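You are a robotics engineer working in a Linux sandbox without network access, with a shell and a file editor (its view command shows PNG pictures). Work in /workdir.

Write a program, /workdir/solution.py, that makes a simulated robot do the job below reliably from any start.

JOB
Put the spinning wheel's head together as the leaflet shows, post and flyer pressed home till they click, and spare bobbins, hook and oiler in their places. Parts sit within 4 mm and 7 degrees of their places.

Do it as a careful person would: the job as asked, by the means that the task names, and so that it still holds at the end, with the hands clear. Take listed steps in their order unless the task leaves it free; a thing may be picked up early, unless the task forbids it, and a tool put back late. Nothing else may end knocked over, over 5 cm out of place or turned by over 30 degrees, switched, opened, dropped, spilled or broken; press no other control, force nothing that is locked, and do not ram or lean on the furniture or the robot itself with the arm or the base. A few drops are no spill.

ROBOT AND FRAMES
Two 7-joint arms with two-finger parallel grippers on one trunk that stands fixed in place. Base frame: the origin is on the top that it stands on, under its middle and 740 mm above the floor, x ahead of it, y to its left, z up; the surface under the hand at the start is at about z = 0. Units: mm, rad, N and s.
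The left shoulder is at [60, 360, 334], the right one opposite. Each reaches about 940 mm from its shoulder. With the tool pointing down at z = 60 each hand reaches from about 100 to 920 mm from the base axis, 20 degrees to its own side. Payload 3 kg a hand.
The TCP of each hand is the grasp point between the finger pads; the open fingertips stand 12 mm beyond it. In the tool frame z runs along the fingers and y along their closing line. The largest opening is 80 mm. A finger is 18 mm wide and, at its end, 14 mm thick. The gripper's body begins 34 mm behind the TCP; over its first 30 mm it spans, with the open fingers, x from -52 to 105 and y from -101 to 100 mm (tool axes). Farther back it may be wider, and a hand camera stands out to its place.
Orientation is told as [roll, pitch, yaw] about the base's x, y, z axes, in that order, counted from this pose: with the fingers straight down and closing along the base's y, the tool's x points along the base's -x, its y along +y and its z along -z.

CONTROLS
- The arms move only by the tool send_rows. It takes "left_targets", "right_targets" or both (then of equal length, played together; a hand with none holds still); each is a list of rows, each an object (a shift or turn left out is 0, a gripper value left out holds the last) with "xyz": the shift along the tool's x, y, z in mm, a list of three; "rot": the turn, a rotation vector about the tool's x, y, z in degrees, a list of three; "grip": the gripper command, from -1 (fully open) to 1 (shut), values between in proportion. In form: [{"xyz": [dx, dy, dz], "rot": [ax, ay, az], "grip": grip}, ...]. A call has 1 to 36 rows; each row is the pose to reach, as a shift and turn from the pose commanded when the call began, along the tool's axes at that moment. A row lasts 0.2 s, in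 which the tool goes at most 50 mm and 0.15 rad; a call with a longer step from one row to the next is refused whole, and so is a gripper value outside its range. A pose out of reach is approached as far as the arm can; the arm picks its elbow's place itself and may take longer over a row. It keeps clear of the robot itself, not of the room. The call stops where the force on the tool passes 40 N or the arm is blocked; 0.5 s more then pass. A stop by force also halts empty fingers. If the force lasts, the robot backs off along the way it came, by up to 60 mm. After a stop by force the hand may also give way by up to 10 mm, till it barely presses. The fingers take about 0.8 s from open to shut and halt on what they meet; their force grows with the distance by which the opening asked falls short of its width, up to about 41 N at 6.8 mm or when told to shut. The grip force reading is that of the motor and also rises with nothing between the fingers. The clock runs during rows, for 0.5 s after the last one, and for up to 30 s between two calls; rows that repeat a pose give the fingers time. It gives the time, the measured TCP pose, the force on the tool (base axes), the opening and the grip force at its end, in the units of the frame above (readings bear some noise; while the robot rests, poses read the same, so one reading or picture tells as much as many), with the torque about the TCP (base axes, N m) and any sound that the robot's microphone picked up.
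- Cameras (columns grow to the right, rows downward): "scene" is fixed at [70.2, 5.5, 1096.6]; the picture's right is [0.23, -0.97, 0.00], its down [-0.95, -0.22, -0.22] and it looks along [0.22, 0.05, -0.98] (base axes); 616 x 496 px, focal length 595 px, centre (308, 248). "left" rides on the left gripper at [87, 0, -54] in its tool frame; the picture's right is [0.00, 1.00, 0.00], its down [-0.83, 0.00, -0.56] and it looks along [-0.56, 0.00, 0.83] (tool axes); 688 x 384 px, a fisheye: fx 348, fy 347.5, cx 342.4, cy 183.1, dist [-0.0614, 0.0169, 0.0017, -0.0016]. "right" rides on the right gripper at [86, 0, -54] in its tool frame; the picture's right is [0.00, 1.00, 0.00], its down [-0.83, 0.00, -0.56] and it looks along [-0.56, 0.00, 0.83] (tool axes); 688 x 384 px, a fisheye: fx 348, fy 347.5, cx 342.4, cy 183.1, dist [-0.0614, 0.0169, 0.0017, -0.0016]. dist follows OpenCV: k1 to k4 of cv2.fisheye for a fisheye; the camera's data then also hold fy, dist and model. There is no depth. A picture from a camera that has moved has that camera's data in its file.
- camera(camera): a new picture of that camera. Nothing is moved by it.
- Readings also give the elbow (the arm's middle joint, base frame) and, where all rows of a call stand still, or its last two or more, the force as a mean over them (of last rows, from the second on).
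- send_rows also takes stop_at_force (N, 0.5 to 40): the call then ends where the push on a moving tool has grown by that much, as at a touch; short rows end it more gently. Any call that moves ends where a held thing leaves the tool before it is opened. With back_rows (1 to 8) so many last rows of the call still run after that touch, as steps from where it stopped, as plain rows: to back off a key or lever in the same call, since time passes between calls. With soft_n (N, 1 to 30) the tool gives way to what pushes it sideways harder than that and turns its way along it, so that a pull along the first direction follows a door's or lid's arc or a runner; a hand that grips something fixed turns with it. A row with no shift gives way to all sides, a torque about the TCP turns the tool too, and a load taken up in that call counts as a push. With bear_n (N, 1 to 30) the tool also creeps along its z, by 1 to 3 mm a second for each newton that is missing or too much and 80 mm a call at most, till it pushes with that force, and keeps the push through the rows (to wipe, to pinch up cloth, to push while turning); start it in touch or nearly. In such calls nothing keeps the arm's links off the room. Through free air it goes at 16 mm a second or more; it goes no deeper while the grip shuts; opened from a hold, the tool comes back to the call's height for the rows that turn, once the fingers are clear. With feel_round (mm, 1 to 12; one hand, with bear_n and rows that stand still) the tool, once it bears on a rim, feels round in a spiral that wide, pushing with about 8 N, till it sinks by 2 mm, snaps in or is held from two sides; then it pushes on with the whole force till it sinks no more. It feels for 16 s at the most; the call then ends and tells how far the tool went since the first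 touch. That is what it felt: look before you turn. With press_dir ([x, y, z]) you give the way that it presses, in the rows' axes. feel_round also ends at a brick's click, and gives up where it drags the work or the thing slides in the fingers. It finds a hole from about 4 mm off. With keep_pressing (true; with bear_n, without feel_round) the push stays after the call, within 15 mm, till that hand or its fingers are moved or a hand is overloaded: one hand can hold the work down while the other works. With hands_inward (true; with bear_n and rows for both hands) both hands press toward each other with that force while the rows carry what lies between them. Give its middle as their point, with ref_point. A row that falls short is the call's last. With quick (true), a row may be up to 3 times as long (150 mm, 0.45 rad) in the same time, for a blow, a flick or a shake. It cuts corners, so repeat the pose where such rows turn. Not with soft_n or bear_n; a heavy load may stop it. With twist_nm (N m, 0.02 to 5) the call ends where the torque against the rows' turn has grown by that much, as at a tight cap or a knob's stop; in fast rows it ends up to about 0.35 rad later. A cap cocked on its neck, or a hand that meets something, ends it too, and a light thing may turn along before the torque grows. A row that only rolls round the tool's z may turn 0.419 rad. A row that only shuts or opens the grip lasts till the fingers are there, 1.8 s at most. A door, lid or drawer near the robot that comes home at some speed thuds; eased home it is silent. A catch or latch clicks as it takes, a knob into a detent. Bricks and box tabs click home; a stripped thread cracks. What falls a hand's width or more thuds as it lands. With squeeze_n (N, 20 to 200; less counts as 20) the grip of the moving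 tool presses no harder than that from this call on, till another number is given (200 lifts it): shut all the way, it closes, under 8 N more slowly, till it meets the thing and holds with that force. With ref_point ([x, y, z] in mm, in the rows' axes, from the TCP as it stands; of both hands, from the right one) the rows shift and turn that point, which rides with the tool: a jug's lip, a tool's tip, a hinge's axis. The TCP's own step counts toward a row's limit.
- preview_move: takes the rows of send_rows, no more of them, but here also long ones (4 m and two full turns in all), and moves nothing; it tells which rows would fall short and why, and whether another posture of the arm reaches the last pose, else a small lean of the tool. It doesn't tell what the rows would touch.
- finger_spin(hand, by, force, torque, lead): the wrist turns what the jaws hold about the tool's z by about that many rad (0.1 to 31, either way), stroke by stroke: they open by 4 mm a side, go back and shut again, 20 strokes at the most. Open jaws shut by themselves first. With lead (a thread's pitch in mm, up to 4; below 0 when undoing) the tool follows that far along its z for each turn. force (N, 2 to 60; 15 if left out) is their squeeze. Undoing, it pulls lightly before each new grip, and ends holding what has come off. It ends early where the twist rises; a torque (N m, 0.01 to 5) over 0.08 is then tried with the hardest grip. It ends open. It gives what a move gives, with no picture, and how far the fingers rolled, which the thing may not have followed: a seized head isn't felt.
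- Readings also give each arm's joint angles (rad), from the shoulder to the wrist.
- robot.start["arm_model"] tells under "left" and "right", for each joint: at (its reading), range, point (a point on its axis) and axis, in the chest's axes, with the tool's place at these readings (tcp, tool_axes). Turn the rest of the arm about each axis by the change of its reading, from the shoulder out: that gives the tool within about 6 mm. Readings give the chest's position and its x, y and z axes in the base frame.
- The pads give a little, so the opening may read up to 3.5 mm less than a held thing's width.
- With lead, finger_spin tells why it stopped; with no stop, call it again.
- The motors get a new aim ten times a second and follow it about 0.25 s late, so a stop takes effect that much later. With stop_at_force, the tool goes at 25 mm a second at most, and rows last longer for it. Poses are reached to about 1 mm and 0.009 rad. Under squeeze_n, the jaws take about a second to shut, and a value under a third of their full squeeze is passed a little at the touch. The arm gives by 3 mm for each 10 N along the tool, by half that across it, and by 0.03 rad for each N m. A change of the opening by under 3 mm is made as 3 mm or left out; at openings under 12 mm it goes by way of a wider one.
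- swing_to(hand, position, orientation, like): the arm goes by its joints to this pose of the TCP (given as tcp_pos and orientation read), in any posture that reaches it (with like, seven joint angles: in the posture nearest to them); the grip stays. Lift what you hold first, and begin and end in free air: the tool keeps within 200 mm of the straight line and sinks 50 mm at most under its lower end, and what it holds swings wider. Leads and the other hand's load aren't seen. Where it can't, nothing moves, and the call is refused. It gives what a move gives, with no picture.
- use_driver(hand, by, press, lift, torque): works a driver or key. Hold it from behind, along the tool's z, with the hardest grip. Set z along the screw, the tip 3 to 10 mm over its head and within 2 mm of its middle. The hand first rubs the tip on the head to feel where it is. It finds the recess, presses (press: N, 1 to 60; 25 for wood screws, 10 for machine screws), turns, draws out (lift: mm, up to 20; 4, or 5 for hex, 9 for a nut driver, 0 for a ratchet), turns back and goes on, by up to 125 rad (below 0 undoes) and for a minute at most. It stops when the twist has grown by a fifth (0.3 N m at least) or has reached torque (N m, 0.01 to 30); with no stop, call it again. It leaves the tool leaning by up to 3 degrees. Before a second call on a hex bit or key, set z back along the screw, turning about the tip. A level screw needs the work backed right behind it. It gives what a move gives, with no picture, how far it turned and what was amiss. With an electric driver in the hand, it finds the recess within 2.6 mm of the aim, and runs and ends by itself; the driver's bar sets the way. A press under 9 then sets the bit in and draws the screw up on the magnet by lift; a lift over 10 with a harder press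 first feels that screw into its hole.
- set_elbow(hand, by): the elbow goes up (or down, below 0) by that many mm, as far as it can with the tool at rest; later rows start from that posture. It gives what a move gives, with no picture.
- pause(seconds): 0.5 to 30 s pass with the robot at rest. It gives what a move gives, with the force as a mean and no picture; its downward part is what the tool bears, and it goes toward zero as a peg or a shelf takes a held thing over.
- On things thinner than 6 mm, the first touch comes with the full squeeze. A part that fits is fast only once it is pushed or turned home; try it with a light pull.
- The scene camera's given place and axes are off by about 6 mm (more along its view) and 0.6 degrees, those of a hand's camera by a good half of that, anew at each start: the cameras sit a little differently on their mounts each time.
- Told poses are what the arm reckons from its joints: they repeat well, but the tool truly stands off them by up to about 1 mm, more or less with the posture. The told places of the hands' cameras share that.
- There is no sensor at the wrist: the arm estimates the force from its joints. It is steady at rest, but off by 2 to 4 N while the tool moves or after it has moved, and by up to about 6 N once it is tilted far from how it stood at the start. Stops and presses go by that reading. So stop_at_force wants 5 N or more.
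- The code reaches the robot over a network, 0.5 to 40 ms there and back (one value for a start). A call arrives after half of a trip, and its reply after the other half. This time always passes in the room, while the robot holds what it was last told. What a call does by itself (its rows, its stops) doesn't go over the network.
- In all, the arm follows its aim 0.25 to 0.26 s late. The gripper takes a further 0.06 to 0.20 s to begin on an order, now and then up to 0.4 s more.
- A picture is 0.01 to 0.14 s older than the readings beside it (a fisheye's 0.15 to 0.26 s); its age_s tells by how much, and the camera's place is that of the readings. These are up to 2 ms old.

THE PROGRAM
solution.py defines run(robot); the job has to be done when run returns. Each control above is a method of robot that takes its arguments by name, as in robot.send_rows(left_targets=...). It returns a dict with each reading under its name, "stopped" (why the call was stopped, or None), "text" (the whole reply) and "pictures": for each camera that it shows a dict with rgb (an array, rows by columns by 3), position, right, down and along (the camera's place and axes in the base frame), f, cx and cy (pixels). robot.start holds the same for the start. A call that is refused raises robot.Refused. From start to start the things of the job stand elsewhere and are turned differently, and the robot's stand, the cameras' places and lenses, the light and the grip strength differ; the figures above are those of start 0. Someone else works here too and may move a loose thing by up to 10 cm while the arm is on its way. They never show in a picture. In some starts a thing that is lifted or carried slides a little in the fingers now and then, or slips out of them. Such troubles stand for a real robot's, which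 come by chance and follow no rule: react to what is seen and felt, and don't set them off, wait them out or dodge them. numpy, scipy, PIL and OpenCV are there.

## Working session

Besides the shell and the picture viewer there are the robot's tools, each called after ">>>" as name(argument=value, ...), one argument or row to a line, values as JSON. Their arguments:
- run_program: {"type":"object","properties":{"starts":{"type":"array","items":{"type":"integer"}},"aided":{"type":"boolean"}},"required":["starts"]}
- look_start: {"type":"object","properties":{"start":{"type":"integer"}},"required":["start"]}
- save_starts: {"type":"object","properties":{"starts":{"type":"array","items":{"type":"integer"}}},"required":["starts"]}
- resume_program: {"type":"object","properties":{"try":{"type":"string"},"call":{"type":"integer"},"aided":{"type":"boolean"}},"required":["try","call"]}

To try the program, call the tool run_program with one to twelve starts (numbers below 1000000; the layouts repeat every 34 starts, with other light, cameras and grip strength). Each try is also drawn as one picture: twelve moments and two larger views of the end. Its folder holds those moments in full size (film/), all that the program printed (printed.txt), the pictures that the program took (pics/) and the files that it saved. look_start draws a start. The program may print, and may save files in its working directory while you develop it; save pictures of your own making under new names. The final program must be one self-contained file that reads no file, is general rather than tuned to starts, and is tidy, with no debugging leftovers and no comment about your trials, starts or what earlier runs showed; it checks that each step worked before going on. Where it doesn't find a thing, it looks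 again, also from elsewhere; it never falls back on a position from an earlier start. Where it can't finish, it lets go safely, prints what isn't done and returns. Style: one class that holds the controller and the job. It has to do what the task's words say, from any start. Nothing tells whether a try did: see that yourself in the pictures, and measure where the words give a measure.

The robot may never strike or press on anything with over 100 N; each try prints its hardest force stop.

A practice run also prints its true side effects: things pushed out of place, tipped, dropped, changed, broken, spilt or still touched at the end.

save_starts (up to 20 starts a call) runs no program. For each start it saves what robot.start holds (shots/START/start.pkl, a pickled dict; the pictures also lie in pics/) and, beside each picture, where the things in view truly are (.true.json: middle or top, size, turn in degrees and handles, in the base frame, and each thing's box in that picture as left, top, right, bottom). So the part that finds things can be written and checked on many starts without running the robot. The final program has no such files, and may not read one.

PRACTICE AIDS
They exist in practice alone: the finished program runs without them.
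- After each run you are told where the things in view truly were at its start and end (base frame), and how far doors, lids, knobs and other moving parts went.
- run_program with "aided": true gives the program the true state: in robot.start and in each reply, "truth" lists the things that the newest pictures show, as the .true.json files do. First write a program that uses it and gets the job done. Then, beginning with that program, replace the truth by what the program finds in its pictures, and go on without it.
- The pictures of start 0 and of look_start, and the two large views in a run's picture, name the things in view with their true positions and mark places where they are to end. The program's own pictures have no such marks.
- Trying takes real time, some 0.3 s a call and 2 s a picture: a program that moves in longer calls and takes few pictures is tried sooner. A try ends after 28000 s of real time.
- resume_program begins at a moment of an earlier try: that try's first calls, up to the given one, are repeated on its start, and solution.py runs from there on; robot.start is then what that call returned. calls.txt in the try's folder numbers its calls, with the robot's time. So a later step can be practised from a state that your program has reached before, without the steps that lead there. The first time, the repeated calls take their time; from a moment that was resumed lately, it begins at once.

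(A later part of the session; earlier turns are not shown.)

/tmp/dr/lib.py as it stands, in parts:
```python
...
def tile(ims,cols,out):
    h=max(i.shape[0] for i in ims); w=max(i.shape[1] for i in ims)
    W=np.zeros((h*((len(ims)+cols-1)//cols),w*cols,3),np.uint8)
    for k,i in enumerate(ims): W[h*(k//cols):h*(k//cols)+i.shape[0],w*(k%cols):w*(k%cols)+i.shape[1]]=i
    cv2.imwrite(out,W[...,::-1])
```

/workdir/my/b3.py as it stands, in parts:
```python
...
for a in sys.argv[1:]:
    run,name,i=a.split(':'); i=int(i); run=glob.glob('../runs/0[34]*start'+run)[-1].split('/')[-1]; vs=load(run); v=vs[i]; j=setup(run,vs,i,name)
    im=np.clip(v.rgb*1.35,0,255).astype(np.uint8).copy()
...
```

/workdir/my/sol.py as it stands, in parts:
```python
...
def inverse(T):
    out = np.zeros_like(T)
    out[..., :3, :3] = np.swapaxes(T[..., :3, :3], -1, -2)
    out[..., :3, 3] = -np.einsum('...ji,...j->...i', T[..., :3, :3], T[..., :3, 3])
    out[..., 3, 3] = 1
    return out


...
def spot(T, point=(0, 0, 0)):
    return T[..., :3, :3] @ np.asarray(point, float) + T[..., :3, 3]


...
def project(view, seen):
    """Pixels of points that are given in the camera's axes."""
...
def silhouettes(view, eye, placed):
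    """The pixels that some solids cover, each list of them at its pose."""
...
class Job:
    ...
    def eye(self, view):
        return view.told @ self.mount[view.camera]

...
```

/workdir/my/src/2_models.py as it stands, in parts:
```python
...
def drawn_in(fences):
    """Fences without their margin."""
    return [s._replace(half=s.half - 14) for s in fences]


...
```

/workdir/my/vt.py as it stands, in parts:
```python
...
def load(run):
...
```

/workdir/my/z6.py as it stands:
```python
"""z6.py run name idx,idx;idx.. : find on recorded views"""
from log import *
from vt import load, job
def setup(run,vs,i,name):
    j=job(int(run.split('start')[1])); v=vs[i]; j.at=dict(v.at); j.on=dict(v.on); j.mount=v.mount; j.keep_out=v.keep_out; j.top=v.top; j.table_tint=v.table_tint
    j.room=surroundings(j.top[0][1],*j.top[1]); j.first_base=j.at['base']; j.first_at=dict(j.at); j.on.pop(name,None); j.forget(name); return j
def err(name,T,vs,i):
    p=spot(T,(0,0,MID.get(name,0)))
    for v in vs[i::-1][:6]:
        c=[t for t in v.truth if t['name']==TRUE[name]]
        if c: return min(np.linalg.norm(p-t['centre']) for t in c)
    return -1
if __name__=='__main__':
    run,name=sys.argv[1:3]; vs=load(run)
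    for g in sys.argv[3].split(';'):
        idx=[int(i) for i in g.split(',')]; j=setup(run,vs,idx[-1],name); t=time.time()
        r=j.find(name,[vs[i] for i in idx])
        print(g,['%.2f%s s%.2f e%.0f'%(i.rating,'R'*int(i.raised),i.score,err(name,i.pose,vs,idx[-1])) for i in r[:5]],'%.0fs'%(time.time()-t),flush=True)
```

```bash
cd /workdir/runs; F='refit|in_place|SEE_TO| PUT|took|given up|LAY_ASIDE|DETOUR|state|reach failed 0'; grep -v -E "$F" 037_start319/log.txt | cut -c1-170 | awk '/DROP post/{p=1} p' | head -40; echo; grep -v -E "$F" 037_start328/log.txt | cut -c1-170 | awk '/TAKE post/{p=1} p' | head -90
```

```text
  165 #43 v16    TAKE post left hold 44 False (-9.0 0.0 90.0) (1.0 0.0 0.0) 40 None
  196 #50 v17    fit post (-1.6 1.4 0.0 -0.0 0.0 1.2) sup 0.09 n 649 err(22.5 -65.1 0.1) tilt 90
  196 #50 v17    LOCATE post
  199 #52 v18     find post 1 0.47  (140.0 6.5 18.0) err(-0.7 1.0 0.0) tilt 90 0.34 0.33 0.23 27s
  229 #54 v19     find post 1 0.48  (141.3 4.1 18.0) err(0.4 -1.4 0.0) tilt 90 0.48 0.34 0.22 3s
  229 #54 v19   >>> Setback with the post: the post had moved.
  229 #54 v19   MAKE_WAY post
  229 #54 v19    SHOVE post
  258 #59 v19     LOCATE post
  261 #61 v20      find post 1 0.37  (132.9 -57.9 18.0) err(0.7 0.0 -0.0) tilt 90 0.36 0.30 0.15 32s
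  292 #63 v21      find post 1 0.39  (132.8 -58.5 18.0) err(0.6 -0.5 -0.0) tilt 90 0.39 0.28 0.25 6s
  303 #65 v22      find post 2 0.40  (132.5 -58.4 18.0) err(0.1 -0.4 -0.0) tilt 90 0.40 0.27 0.19 8s
  303 #65 v22   MAKE_WAY post
  303 #65 v22    SHOVE post
  341 #73 v22     swing refused right 1 [0.8, -0.94, 1.04, 2.78, -2.79, -0.52, 0.05] [0.54, -0.74, 1.39, 2.81, -2.53, -0.27, 0.15]
  341 #73 v22     REFUSED right [0.796, -0.937, 1.04, 2.777, -2.794, -0.518, 0.047] [0.282, -0.536, 1.75, 2.847, -2.273, -0.028, 0.256] [0.358, -0.51, -1.203, 2.049, -0.5
  343 #74 v22     swing refused right 1 [0.54, -0.75, 1.38, 2.82, -2.5, -0.28, 0.11] [0.28, -0.54, 1.75, 2.85, -2.27, -0.03, 0.26]
  343 #75 v22     swing refused right 0 [0.54, -0.75, 1.38, 2.82, -2.5, -0.28, 0.11] [0.41, -0.64, 1.57, 2.83, -2.39, -0.15, 0.18]
  343 #75 v22       refused half
  344 #76 v22     swing refused right 0 [0.42, -0.65, 1.55, 2.84, -2.34, -0.15, 0.14] [0.28, -0.54, 1.75, 2.85, -2.27, -0.03, 0.26]
  344 #76 v22       refused half
  344 #77 v22     reach failed 1 shove
  344 #77 v22     route right True 3 5s [0.42, -0.65, 1.55, 2.84, -2.34, -0.15, 0.14] [0.35, -0.5, -1.2, 2.05, -0.5, 1.4, -0.8] other [0.36, -0.51, -1.2, 2.05, -0.51, 1.4
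  375 #87 v22     LOCATE post
  378 #89 v23      find post 1 0.38  (90.1 -28.3 18.0) err(-1.6 -1.0 0.0) tilt 90 0.22 0.21 0.21 22s
  404 #91 v24      find post 1 0.44  (91.3 -27.7 18.0) err(-0.5 -0.4 -0.0) tilt 90 0.44 0.34 0.25 5s
  404 #91 v24   MAKE_WAY post
  404 #91 v24    TAKE post left hold 69 True (9.0 0.0 100.0) (-1.0 0.0 -0.0) 40 None
  433 #95 v25    fit post (-0.5 -0.2 0.1 -0.5 0.2 0.3) sup 0.63 n 725 err(-0.8 -0.7 0.6) tilt 90
  440 #99 v25    SET_DOWN left (261.7 -178.3 48.0)
  448 #103 v25        ! stopped in row 6 (left hand): the force on the tool changed by as much as w []  F (0.2 -1.2 -1.6) (0.7 1.9 -1.4)
  448 #103 v25     let go post F (0.2 -1.2 -1.6) w 40.0 rel (33.2 98.0 22.3)
  450 #106 v26     fit post (-3.2 1.3 -0.4 -0.2 0.3 -0.2) sup 0.62 n 643 err(-0.6 -0.3 -0.7) tilt 90
  450 #106 v26   TAKE post right hold 12 False (0.0 0.0 85.0) (0.9 0.0 -0.5) 40 0.0
  471 #113 v27   fit post (1.5 0.1 -0.1 -0.0 -0.2 -0.1) sup 0.82 n 578 err(0.9 -0.3 -0.6) tilt 90
  477 #117 v27    DROP post (342.2 -155.9 92.1)
  480 #119 v27   >>> Setback with the post: the post slipped out of the fingers.
  480 #119 v27   SHED right
  484 #123 v27   LOCATE post
  487 #125 v28    find post 1 0.35 raised (260.4 -176.7 45.8) err(1.4 -0.5 -2.2) tilt 90 0.34 0.25 0.18 46s
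  519 #127 v29    find post 1 0.43 raised (259.3 -176.7 47.6) err(0.3 -0.3 0.9) tilt 90 0.21 0.20 0.20 3s
  534 #132 v30    find post 2 0.35 raised (258.2 -177.4 48.2) err(-0.8 -0.8 0.4) tilt 90 0.31 0.22 0.16 23s
  534 #132 v30    fit post (-0.0 -0.0 0.0 -0.0 -0.0 -0.1) sup 0.60 n 1358 err(-0.8 -0.8 0.1) tilt 90
  534 #132 v30   TAKE post right hold 11 False (0.0 0.0 85.0) (-0.9 0.0 -0.5) 40 0.0
  577 #139 v31   fit post (0.6 0.7 -0.2 0.1 -0.5 -0.1) sup 0.71 n 645 err(-0.2 -0.2 0.3) tilt 90
  589 #145 v31    OBSERVE
  599 #150 v33    aim post True W grip (-0.4 0.2 -0.4 -0.1 -0.8 -0.1) sup 0.68 n 540 base 0 (0.8 1.0 0.0) sup 0.76 n 159 err(0.9 0.9 -0.2) tilt 0 err(0.9 0.8 0.0) tilt 0 
  604 #152 v33       ! stopped in row 5 (right hand): the force on the tool changed by as much as  []  F (1.3 -0.3 0.3) (1.4 1.7 -0.9)
  605 #153 v33    enter 1 False F (1.4 1.9 -0.8)
  605 #155 v35    aim post True W grip (0.1 0.0 0.2 0.0 0.4 -0.0) sup 0.63 n 520 base 0 (-0.2 -0.9 0.1) sup 0.73 n 151 err(0.5 0.4 0.0) tilt 1 err(0.8 -0.0 0.1) tilt 0 dy
  614 #157 v35       ! stopped in row 5 (right hand): the force on the tool changed by as much as  []  F (1.2 -0.3 0.3) (0.1 2.2 -0.8)
  615 #158 v35    enter 1 False F (0.7 1.0 -0.6)
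  615 #160 v37    aim post True W grip (-0.1 0.1 -0.1 -0.0 -0.2 -0.1) sup 0.64 n 517 base 0 (-0.0 -0.2 0.0) sup 0.72 n 153 err(0.6 1.0 -0.5) tilt 0 err(0.9 -0.2 0.1) tilt
  625 #162 v37    enter 6 True F (1.2 0.9 -0.8)
  627 #163 v37       ! stopped in row 6 (right hand): the force on the tool changed by as much as  []  F (1.3 -0.3 0.3) (0.8 2.0 2.1)
  627 #163 v37    PRESS_HOME right (-0.0 -0.0 -1.0)
  631 #167 v37        ! None [] snap F (1.3 -0.2 0.2) (-2.3 -2.1 10.1)
  632 #168 v37    let go post F (0.2 0.6 2.1) w 40.0 rel (1.1 1.2 -0.9)
  634 #171 v38    fit post (0.1 -0.1 -0.7 0.1 0.2 0.0) sup 0.65 n 614 err(0.4 -0.0 -0.0) tilt 0
  634 #171 v38   TAKE spindle right hold 11 False (0.0 0.0 45.0) (1.0 0.0 0.3) 8 64
  655 #178 v39   fit spindle (0.1 -0.3 -0.1 -0.2 -0.0 -0.1) sup 0.67 n 1401 err(1.4 -0.6 0.4) tilt 90
  670 #186 v39    OBSERVE
  676 #190 v41    aim spindle True W grip (-0.2 0.1 0.2 -0.0 -5.4 -0.0) sup 0.57 n 1734 base 0 (-0.9 0.2 -0.1) sup 0.50 n 347 err(0.1 0.9 0.3) tilt 86 err(-0.1 -0.0 0.0) 
  686 #194 v43    enter 1 True F (-0.2 0.0 -0.9)
  686 #194 v43    FEED_SPINDLE right (358.8 -226.0 126.0)
  698 #210 v51    let go spindle F (-0.8 -1.6 -3.8) w 7.0 rel (0.6 -0.7 -63.8)
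  701 #213 v52    fit spindle (0.3 -0.4 -0.7 -0.2 1.3 -0.0) sup 0.27 n 1181 err(-0.2 1.8 -0.7) tilt 89
  721 #220 v53    fit spindle (0.1 -0.6 -1.2 0.1 -0.7 -0.0) sup 0.56 n 738 err(0.5 1.6 1.6) tilt 89
  721 #220 v53   BACK_SPINDLE
  732 #225 v53    spindle out 0.0 err(-1.7 66.6 1.0) tilt 89
  734 #226 v53   TAKE washer left hold 2 False (9.7 0.0 6.6) (-1.0 0.0 -0.3) 28 5
  757 #235 v54   fit washer (-0.3 0.1 -0.1 0.0 -0.0 -0.3) sup 0.78 n 169 err(-1.0 1.3 -0.3) tilt 90
  771 #242 v54    DROP washer (364.5 -41.0 177.5)
  775 #244 v54   >>> Setback with the washer: the washer slipped out of the fingers.
  775 #244 v54   SHED left
  779 #248 v54   LOCATE washer
  782 #250 v55    find washer 1 0.38 raised (364.3 -48.1 43.9) err(-0.7 -1.1 -0.1) tilt 90 0.35 0.31 0.22 6s
  799 #255 v56    find washer 1 0.44 raised (365.7 -47.5 43.7) err(0.7 -0.5 -0.3) tilt 90 0.42 0.30 0.22 1s
  811 #260 v57    find washer 2 0.45 raised (365.4 -47.9 44.8) err(0.4 -0.9 0.8) tilt 90 0.45 0.38 0.13 1s
  811 #260 v57    fit washer (0.1 -0.1 0.0 -0.0 -0.0 0.1) sup 0.76 n 325 err(0.5 -1.1 0.0) tilt 90
  811 #260 v57   TAKE washer left hold 7 False (-9.7 0.0 6.6) (1.0 0.0 -0.3) 28 72
  821 #262 v58   fit washer (-0.5 0.5 0.1 -0.5 -0.0 -0.4) sup 0.77 n 221 err(-0.0 -0.6 0.1) tilt 90
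  836 #269 v58    swing refused left 1 [0.55, -0.6, 0.26, 2.44, -0.43, 0.63, -1.18] [0.11, -0.08, 0.69, 2.47, -0.56, 0.47, -2.25]
  836 #269 v58    REFUSED left [0.546, -0.6, 0.262, 2.445, -0.426, 0.63, -1.176] [-0.324, 0.446, 1.109, 2.502, -0.701, 0.317, -3.324] [0.356, -0.499, -1.204, 2.047, -0.49
  839 #270 v58    swing refused left 1 [0.14, -0.08, 0.65, 2.48, -0.56, 0.47, -2.25] [-0.32, 0.45, 1.11, 2.5, -0.7, 0.32, -3.32]
  841 #271 v58    OBSERVE
  848 #275 v60    aim washer True W grip (0.0 -0.2 -0.3 0.0 0.3 0.0) sup 0.61 n 347 base 0 (0.1 -1.7 -0.1) sup 0.64 n 420 err(-0.3 -1.2 1.4) tilt 90 err(-0.1 -1.0 -0.1) t
  848 #275 v60    BACK_SPINDLE
  865 #279 v60     spindle out 0.0 err(0.3 -1.1 0.9) tilt 90
  865 #281 v62    aim washer True  grip (-0.2 0.0 0.2 0.0 -0.0 -0.0) sup 0.57 n 308 base 0 (0.0 0.0 0.1) sup 0.72 n 380 err(-0.2 -1.1 1.2) tilt 90 err(-0.2 -0.9 -0.1) til
```

```bash
cd /workdir/runs; F='refit|in_place|SEE_TO| PUT|took|given up|LAY_ASIDE|DETOUR|state|reach failed 0'; grep -v -E "$F" 037_start319/log.txt | cut -c1-170 | awk '/TAKE post/{p=1} p' | head -50; cd ../my; cat src/3_vision.py | sed -n 1,253p
```

```text
  162 #45 v16    TAKE post right hold 67 True (-8.2 0.0 103.8) (0.9 0.0 -0.4) 40 None
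  197 #52 v17    fit post (1.4 -0.2 -0.4 -0.6 -1.4 0.1) sup 0.70 n 638 err(0.5 1.5 -0.9) tilt 90
  201 #54 v17       ! stopped in row 2 (right hand): the force on the tool changed by as much as  []  F (-0.4 -0.6 1.1) (1.4 -0.3 1.6)
  204 #56 v17    SET_DOWN right (215.7 -152.8 53.0)
  206 #57 v17        ! stopped (right hand): the held thing left the tool; the commanded pose is n [[0.347, -0.504, -1.197, 2.053, -0.503, 1.398, -0.799], [0.787, 0.246, 
  206 #57 v17   >>> Setback with the post: the post slipped out of the fingers.
  206 #57 v17   SHED right
  212 #61 v17   LOCATE post
  218 #63 v18    find post 1 0.17 raised (200.2 37.1 52.9) err(-167.6 -31.9 29.2) tilt 90 0.15 0.15 0.15 25s
  254 #69 v19    find post 2 0.19 raised (392.2 132.6 83.3) err(-9.0 18.2 36.9) tilt 90 0.15 0.14 0.14 31s
  293 #74 v20    find post 3 0.16 raised (317.5 25.6 47.0) err(-154.6 -53.6 26.2) tilt 90 0.19 0.15 0.14 43s
  326 #76 v21    find post 1 0.24 raised (310.0 -17.5 56.7) err(-108.5 -89.8 89.2) tilt 90 0.22 0.22 0.14 11s
  350 #82 v22    find post 2 0.27 raised (306.5 -11.3 57.2) err(-110.7 -82.9 89.7) tilt 90  13s
  368 #85 v23    find post 3 0.20 raised (306.4 -12.9 57.2) err(-110.7 -85.1 89.6) tilt 90  24s
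  395 #87 v24    find post 1 0.24 raised (437.3 37.1 19.2) err(-2.0 4.9 26.1) tilt 90 0.22 0.20 9s
  416 #94 v25    find post 2 0.23 raised (439.8 32.5 20.1) err(0.0 2.3 23.0) tilt 90 0.20 0.22 0.16 16s
  436 #96 v26    find post 3 0.17 raised (440.3 32.1 18.8) err(0.2 2.5 20.5) tilt 90 0.15 0.15 28s
  477 #102 v27    find post 1 0.29 raised (303.7 -9.1 52.5) err(-118.7 -82.7 85.0) tilt 90 0.23 0.23 0.21 15s
  498 #105 v28    find post 2 0.19 raised (299.0 27.2 50.7) err(-114.3 -97.8 29.5) tilt 90 0.18 0.17 0.17 15s
  525 #110 v29    find post 3 0.14 raised (312.6 -95.4 40.5) err(-114.1 -116.5 23.5) tilt 90 0.15 0.13 29s
  583 #129 v37    find post 20 0.13 raised (332.7 -218.8 47.3) err(-94.0 -239.7 27.2) tilt 90 0.12 0.13 84s
  625 #136 v38    find post 1 0.23 raised (320.3 -169.9 48.7) err(-106.6 -190.9 29.5) tilt 90 0.20 0.17 0.14 8s
  640 #138 v39    find post 2 0.21 raised (321.6 -159.8 49.8) err(-105.2 -180.7 29.8) tilt 90 0.14 0.14 12s
  656 #140 v40    find post 3 0.18 raised (321.7 -158.3 51.2) err(-105.0 -179.3 30.5) tilt 90  29s
  694 #145 v41    find post 1 0.17  (147.6 487.8 20.0) err(-219.9 414.9 0.0) tilt 90  4s
  710 #151 v42    find post 2  14s
  738 #156 v43    find post 1 0.21  (200.9 483.2 20.0) err(-271.6 410.5 -0.0) tilt 90  6s
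  747 #158 v44    find post 2 0.17  (203.7 483.4 20.0) err(-268.8 410.3 -0.0) tilt 90  9s
  761 #161 v45    swing refused left 1 [-0.79, -0.37, -0.41, 2.45, 0.54, 0.87, 1.63] [-1.09, -0.93, -0.05, 2.66, 0.73, 1.32, 1.61]
  761 #161 v45    REFUSED left [-0.791, -0.372, -0.408, 2.452, 0.543, 0.874, 1.628] [-1.396, -1.489, 0.308, 2.868, 0.92, 1.769, 1.597] [0.351, -0.503, -1.203, 2.051, -0.5
  763 #162 v45    swing refused left 1 [-1.12, -0.93, -0.03, 2.66, 0.75, 1.33, 1.6] [-1.4, -1.49, 0.31, 2.87, 0.92, 1.77, 1.6]
  763 #163 v45    swing refused left 0 [-1.12, -0.93, -0.03, 2.66, 0.75, 1.33, 1.6] [-1.26, -1.21, 0.14, 2.76, 0.83, 1.55, 1.6]
  763 #163 v45      refused half
  764 #164 v45    swing refused left 0 [-1.22, -1.21, 0.12, 2.77, 0.82, 1.52, 1.62] [-1.4, -1.49, 0.31, 2.87, 0.92, 1.77, 1.6]
  764 #164 v45      refused half
  781 #178 v52    find post 35 0.14 raised (330.5 -217.6 45.9) err(-96.2 -238.6 25.3) tilt 90 0.14 0.12 134s
  781 #178 v52    fit post (-0.3 -0.3 -0.0 -0.0 0.0 0.2) sup 0.16 n 1893 err(-110.7 -85.3 85.5) tilt 90
  781 #178 v52   TAKE post left hold 90 False (0.0 0.0 110.0) (-0.0 -0.3 -1.0) 36 0.0
  819 #184 v53   fit post (-2.6 -0.1 -0.0 -0.1 0.2 0.7) sup 0.19 n 437 err(-113.1 -85.0 89.6) tilt 90
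  819 #184 v53   LOCATE post
  831 #189 v54    find post 1 0.22 raised (300.2 11.7 50.2) err(-113.0 -113.4 30.4) tilt 90 0.20 0.20 0.17 36s
  863 #191 v55    find post 1 0.22 raised (300.0 8.9 46.2) err(-113.5 -116.1 28.6) tilt 90 0.18 0.17 0.14 16s
  892 #198 v56    find post 2 0.20 raised (303.6 -4.8 42.2) err(-110.1 -129.7 26.0) tilt 90 0.16 0.14 0.13 20s
  917 #201 v57    find post 3 0.21 raised (319.4 -136.0 45.5) err(-107.4 -156.9 25.4) tilt 90 0.21 0.18 0.17 35s
# ---------------------------------------------------------------- pictures

Outline = namedtuple('Outline', 'points outward along run weight')

# A tint is the logarithm of green over red and of blue over green, less that of the table.
# Each stuff has a range from matt to shiny, and a tolerance.
TABLE_TINT = -0.46, -0.87
TINTS = {'table': ((-0.04, -0.25), (0.03, 0.1), 0.03), 'beech': ((0.11, 0.2), (0.2, 0.4), 0.035),
         'mahogany': ((-0.35, 0.05), (-0.08, 0.6), 0.06), 'red': ((-1.3, 0.65), (-0.55, 0.45), 0.13),
         'green': ((1.05, -0.2), (0.7, 0.1), 0.13), 'blue': ((0.45, 0.75), (0.7, 1.05), 0.08),
         'yellow': ((0.12, -0.4), (0.21, -0.05), 0.045), 'brass': ((0.02, -0.3), (0.2, 0.0), 0.05),
         'steel': ((0.22, 0.45), (0.42, 0.8), 0.06), 'black': ((0.17, 0.58), (0.36, 0.8), 0.06),
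         'paper': ((0.35, 0.68), (0.42, 0.83), 0.06)}


def sought(names, model, pose, sigma, axes, hand=None):
    """A model to be matched, and how many mm and degrees it may be off along some axes; if held, in the tool's frame."""
    return SimpleNamespace(names=names, model=model, pose=pose, hand=hand, axes=axes, focus=None,
                           sigma=np.r_[sigma[:3], np.radians(sigma[3:])])


def read_picture(picture):
    """A picture with its lens and its told pose."""
    left, _, right = np.linalg.svd(np.array([picture['right'], picture['down'], picture['along']], float).T)
    told = shift(*picture['position'])
    told[:3, :3] = left @ right
    return SimpleNamespace(
        rgb=picture['rgb'], image=cv2.GaussianBlur(picture['rgb'].astype(np.float32), (0, 0), 0.7), told=told,
        focal=np.array([picture['f'], picture.get('fy', picture['f'])]),
        centre=np.array([picture['cx'], picture['cy']], float),
        lens=np.array(picture['dist']) if picture.get('model') == 'fisheye' else None)


def tints(rgb):
    return np.diff(np.log(cv2.GaussianBlur(rgb.astype(np.float32), (0, 0), 1.0) + 8), axis=2)


def table_tint(rgb):
    """The tint of the table, which is the most common one near its usual value."""
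    values, tint = tints(rgb)[::4, ::4].reshape(-1, 2), np.array(TABLE_TINT)
    for width in (0.07, 0.05, 0.04, 0.03, 0.03, 0.03):
        weights = np.exp(-0.5 * np.sum(((values - tint) / (width, 3 * width)) ** 2, 1)) + 1e-9
        tint = np.average(values, 0, weights)
    return tint.astype(np.float32)


def likeness(tint, stuff):
    """From 0 to 1, how much tints look like a stuff."""
    matt, shiny, tolerance = TINTS[stuff]
    scale = np.float32([tolerance, 3 * tolerance])
    off, way = (tint - np.float32(matt)) / scale, np.float32(np.subtract(shiny, matt)) / scale
    off = off - np.clip(off @ way / (way @ way), 0, 1)[..., None] * way
    return np.exp(-0.5 * np.sum(off * off, -1))


def bend(lens, theta):
    t2 = theta * theta
    return theta * (1 + t2 * (lens[0] + t2 * (lens[1] + t2 * (lens[2] + t2 * lens[3]))))


def project(view, seen):
    """Pixels of points that are given in the camera's axes."""
    r = np.hypot(seen[..., 0], seen[..., 1]) + 1e-9
    if view.lens is None:
        scale = 1 / np.maximum(seen[..., 2], 1e-3)
    else:
        scale = bend(view.lens, np.minimum(np.arctan2(r, seen[..., 2]), 1.4)) / r
    return seen[..., :2] * scale[..., None] * view.focal + view.centre


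def in_picture(view, pixels, border=3):
    rows, columns = view.image.shape[:2]
    inside = (pixels > border).all(-1) & (pixels[..., 0] < columns - 1 - border) & (pixels[..., 1] < rows - 1 - border)
    if view.lens is not None:
        inside &= np.linalg.norm(pixels - view.centre, axis=-1) < 345 - border
    return inside


def sample(image, pixels):
    """Values of an image at any array of pixel positions."""
    flat = pixels.reshape(-1, 2).astype(np.float32)
    padded = np.zeros(((len(flat) // 1024 + 1) * 1024, 2), np.float32)
    padded[:len(flat)] = flat
    values = cv2.remap(image, padded.reshape(-1, 1024, 2), None, cv2.INTER_LINEAR, borderMode=cv2.BORDER_REPLICATE)
    return values.reshape(len(padded), -1)[:len(flat)].reshape(pixels.shape[:-1] + image.shape[2:])


def perimeter(half, is_round, corner, step):
    """Runs of points and outward normals round a circle or a rectangle."""
    def arc(centre, radius, start, sweep):
        count = max(int(radius * sweep / step), 4)
        a = start + (np.arange(count) + 0.5) * sweep / count
        normals = np.c_[np.cos(a), np.sin(a), np.zeros(count)]
        return centre + radius * normals, normals

    if is_round:
        return [arc(np.zeros(3), half[0], 0, 2 * np.pi)]
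    runs = []
    for quarter, (normal, side) in enumerate(((X, Y), (Y, -X), (-X, -Y), (-Y, X))):
        reach, length = np.abs(normal[:2]) @ half[:2], np.abs(side[:2]) @ half[:2] - max(corner, 1)
        s = np.linspace(-length, length, max(int(2 * length / step), 3))[:, None]
        runs.append((normal * reach + s * side, np.tile(normal, (len(s), 1))))
        if corner:
            runs.append(arc(normal * (reach - corner) + side * length, corner, quarter * np.pi / 2, np.pi / 2))
    return runs


def outline(model, eye, step):
    """Points along the edges that a model shows to an eye, both in the model's frame."""
    runs = []

    def edge(at, e, points, first, second, fillet, is_hole=False):
        along = np.cross(first, second)
        sight = e - points
        facing = (np.sum(first * sight, 1) > 0).astype(int) + (np.sum(second * sight, 1) > 0)
        outward = unit(np.cross(along, sight))
        outward *= np.where(np.sum(outward * (first + second), 1) < 0, -1, 1)[:, None]
        bulge = np.where((facing == 2)[:, None], unit(first + second), outward)
        weight = np.where(facing == 0, 0, np.where((facing == 1) | is_hole, 1, 0.4))
        if is_hole:
            weight = weight * (e[2] > 0)
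        keep(at, points + fillet * (bulge - first - second), outward, along, weight)

    def keep(at, points, outward, along, weight):
        runs.append((carry(at, points), outward @ at[:3, :3].T, along @ at[:3, :3].T,
                     np.full(len(points), len(runs)), weight))

    for s in model.solids:
        e = spot(inverse(s.pose), eye)
        for end in (-1, 1):
            half = np.array([s.top, s.top]) if s.round and end > 0 else s.half
            for points, normals in perimeter(half, s.round, s.corner, step):
                edge(s.pose, e, points + end * s.half[2] * Z, np.tile(end * Z, (len(points), 1)), normals, s.fillet)
        length = max(s.half[2] - s.fillet - 0.5, 0.5)
        z = np.linspace(-length, length, max(int(2 * length / step), 3))[:, None]
        ones = np.ones_like(z)
        if s.round:
            slope, middle = (s.top - s.half[0]) / (2 * s.half[2]), (s.top + s.half[0]) / 2
            ratio = (middle + slope * e[2]) / max(np.hypot(e[0], e[1]), 1e-6)
            for a in np.arctan2(e[1], e[0]) + np.array([-1, 1]) * np.arccos(ratio) if abs(ratio) < 1 else ():
                radial = np.array([np.cos(a), np.sin(a), 0])
                keep(s.pose, (middle + slope * z) * radial + z * Z, ones * unit(radial - slope * Z),
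                     ones * unit(Z + slope * radial), ones[:, 0])
        elif not s.corner:
            for a, b in ((1, 1), (1, -1), (-1, 1), (-1, -1)):
                edge(s.pose, e, s.half * (a, b, 0) + z * Z, ones * a * X, ones * b * Y, s.fillet)
    for rim in model.rims:
        e = spot(inverse(rim.pose), eye)
        for points, normals in perimeter(rim.half, rim.round, 0, step):
            edge(rim.pose, e, points, np.tile(Z, (len(points), 1)), -normals, 0, True)
    whole = Outline(*(np.concatenate(column) for column in zip(*runs)))
    return Outline(*(column[whole.weight > 0] for column in whole))


def drawn(view, seen, outward, along):
    """Pixels and unit normals of an outline that is given in the camera's axes."""
    pixels = project(view, seen)
    tangent = project(view, seen + 0.1 * along) - pixels
    normals = unit(np.stack([tangent[..., 1], -tangent[..., 0]], -1))
    side = np.sum(normals * (project(view, seen + 0.1 * outward) - pixels), -1)
    return pixels, normals * np.where(side < 0, -1, 1)[..., None]


def contrast_of(change, colour):
    """How strong a change of colour is; one of hue counts more than one of light."""
    light = np.sum(change * unit(colour), -1)
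    hue = np.maximum(np.sum(change ** 2, -1) - light ** 2, 0)
    return np.sqrt(light ** 2 + 5 * hue) / (np.linalg.norm(colour, axis=-1) + 40)


def clearness(contrast):
    return contrast ** 2 / (contrast ** 2 + 0.07 ** 2)


def edge_maps(view, mask):
    """For every 15 degrees of its normal, how clear an edge there is at or near each pixel, leaving out masked ones."""
    across, down = (cv2.GaussianBlur(cv2.Sobel(view.image, -1, *order, scale=0.25), (0, 0), 0.8) for order in ((1, 0), (0, 1)))
    contrast = np.array([contrast_of(x * across + y * down, view.image) for x, y in np.float32(ANY_ROLL[:12, :2, 0])])
    edges = clearness(contrast) * (contrast > 0.94 * contrast.max(0)) * ~mask
    return np.array([cv2.GaussianBlur(cv2.dilate(each, np.ones((3, 3))), (0, 0), 1.2) for each in edges])


def edge_profiles(view, pixels, normals, run, reach):
    """Contrast across each outline point, every half pixel."""
    offsets = np.arange(-reach - 1.5, reach + 1.6, 0.5)
    colours = sample(view.image, pixels[:, None] + offsets[:, None] * normals[:, None])
    total, count = colours.copy(), np.ones((len(run), 1, 1), np.float32)
    for k in (1, 2, 3):
        linked = ((run[k:] == run[:-k]) & (np.linalg.norm(pixels[k:] - pixels[:-k], axis=1) < 3 * k))[:, None, None]
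        total[k:] += linked * colours[:-k]
        total[:-k] += linked * colours[k:]
        count[k:] += linked
        count[:-k] += linked
    colours = total / count
    return offsets[2:-2], contrast_of(colours[:, 4:] - colours[:, :-4], colours.mean(1, keepdims=True))


def nearest_edges(view, pixels, normals, run, reach):
    """How far along its normal each outline point is from an edge in the picture, and how clear that edge is."""
    offsets, contrast = edge_profiles(view, pixels, normals, run, reach)
    before, here, after = contrast[:, :-2], contrast[:, 1:-1], contrast[:, 2:]
    offsets = offsets[1:-1]
    clear = np.where((here >= before) & (here > after), clearness(here), 0)
    best = np.argmax(clear * np.exp(-0.7 * (offsets / reach) ** 2), 1)
    rows = np.arange(len(best))
    a, b, c = before[rows, best], here[rows, best], after[rows, best]
    return offsets[best] + 0.25 * (a - c) / np.minimum(a - 2 * b + c, -1e-6) * (clear[rows, best] > 0), clear[rows, best]


def silhouettes(view, eye, placed):
    """The pixels that some solids cover, each list of them at its pose."""
    mask = np.zeros(view.image.shape[:2], np.uint8)
    for T, solids in placed:
        for s in solids:
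            ring = np.vstack([points for points, _ in perimeter(s.half, s.round, 0, s.half[:2].max() / 4)])
            seen = carry(inverse(eye) @ T @ s.pose, np.vstack([ring + z * s.half[2] * Z for z in np.linspace(-1, 1, 5)]))
            seen = seen[seen[:, 2] > 0.2 * np.linalg.norm(seen, axis=1)]
            if len(seen):
                cv2.fillConvexPoly(mask, cv2.convexHull(project(view, seen).round().astype(np.int32)), 1)
    return cv2.dilate(mask, np.ones((3, 3))) > 0


def template(model, T, cell):
    """Points just within a resting model and just beside it, by stuff and height; those beside it weigh against."""
    solids = pack([(T, model.solids)])
    reach = np.abs(solids.axes) @ solids.half[..., None]
    low, high = (solids.centre - reach[..., 0]).min(0), (solids.centre + reach[..., 0]).max(0)
    flat = np.stack(np.meshgrid(*(np.arange(low[i] - 4 * cell, high[i] + 4 * cell, cell / 2) for i in (0, 1))), -1).reshape(-1, 2)
    heights = np.arange(high[2] - 3, 0, -max(high[2] / 7, 8)) if high[2] > 8 else [high[2] / 2]
    stuffs = np.array([s.stuff for s in model.solids])
    layers, covered = [], np.zeros(len(flat), bool)
    for z in heights:
        gaps = distances(solids, np.c_[flat, np.full(len(flat), z)])
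        for stuff in np.unique(stuffs):
            gap = gaps[:, stuffs == stuff].min(1)
            within, beside = (gap < 0.5) & ~covered, (gap > 0.7 * cell) & (gap < 3 * cell) & ~covered
            if within.any() and beside.any():
                share = np.sqrt(within.sum())
                weights = share * (within / within.sum() - beside / beside.sum())
                layers.append((stuff, z, flat[within | beside], weights[within | beside]))
        covered |= gaps.min(1) < -3
    total = sum(weights[weights > 0].sum() for *_, weights in layers)
    return [(stuff, z, points, weights / total) for stuff, z, points, weights in layers]


def chart(area, cell):
    """The x and y of a grid over an area."""
    return np.dstack(np.meshgrid(*(np.arange(*span, cell, dtype=np.float32) for span in area), indexing='ij'))


def around(points, margin):
    """The area about some points."""
    return tuple(zip(points.min(0)[:2] - margin - 20, points.max(0)[:2] + margin + 20))
```

```bash
cd /workdir/my; export OMP_NUM_THREADS=1 OPENBLAS_NUM_THREADS=1; cat > z12.py <<'EOF'
"""z12.py start:idx:x,y ... : views with fences (red full, yellow drawn in) and a marked spot"""
from z6 import *
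from vt import tile
import glob
ims=[]
for a in sys.argv[1:]:
    run,i,p=a.split(':'); i=int(i); run=glob.glob('../runs/0[34]*start'+run)[-1].split('/')[-1]; vs=load(run); v=vs[i]; j=setup(run,vs,i,'hook')
    im=np.ascontiguousarray(np.clip(v.rgb*1.2,0,255).astype(np.uint8))
    for F,c in ((j.keep_out,(255,0,0)),(drawn_in(j.keep_out),(255,255,0))):
        m=silhouettes(v,j.eye(v),[(np.eye(4),F)]).astype(np.uint8)
        cv2.drawContours(im,cv2.findContours(m,cv2.RETR_LIST,cv2.CHAIN_APPROX_NONE)[0],-1,c,1)
    for q in p.split(';'):
        px=project(v,spot(inverse(j.eye(v)),[*map(float,q.split(',')),4])); cv2.circle(im,tuple(int(x) for x in px),12,(0,255,255),1)
    im=np.ascontiguousarray(im[::-1,::-1] if v.lens is not None else im); cv2.putText(im,a,(5,15),0,.5,(255,255,255),1); ims.append(im)
tile(ims,2,'v.png')
EOF
python3 z12.py "313:75:567,-348;508,50" "313:76:569,-262" "313:78:655,-261" "316:77:579,94;562,286" "316:78:578,94" "316:80:523,40"
```

```text
(no output)
```

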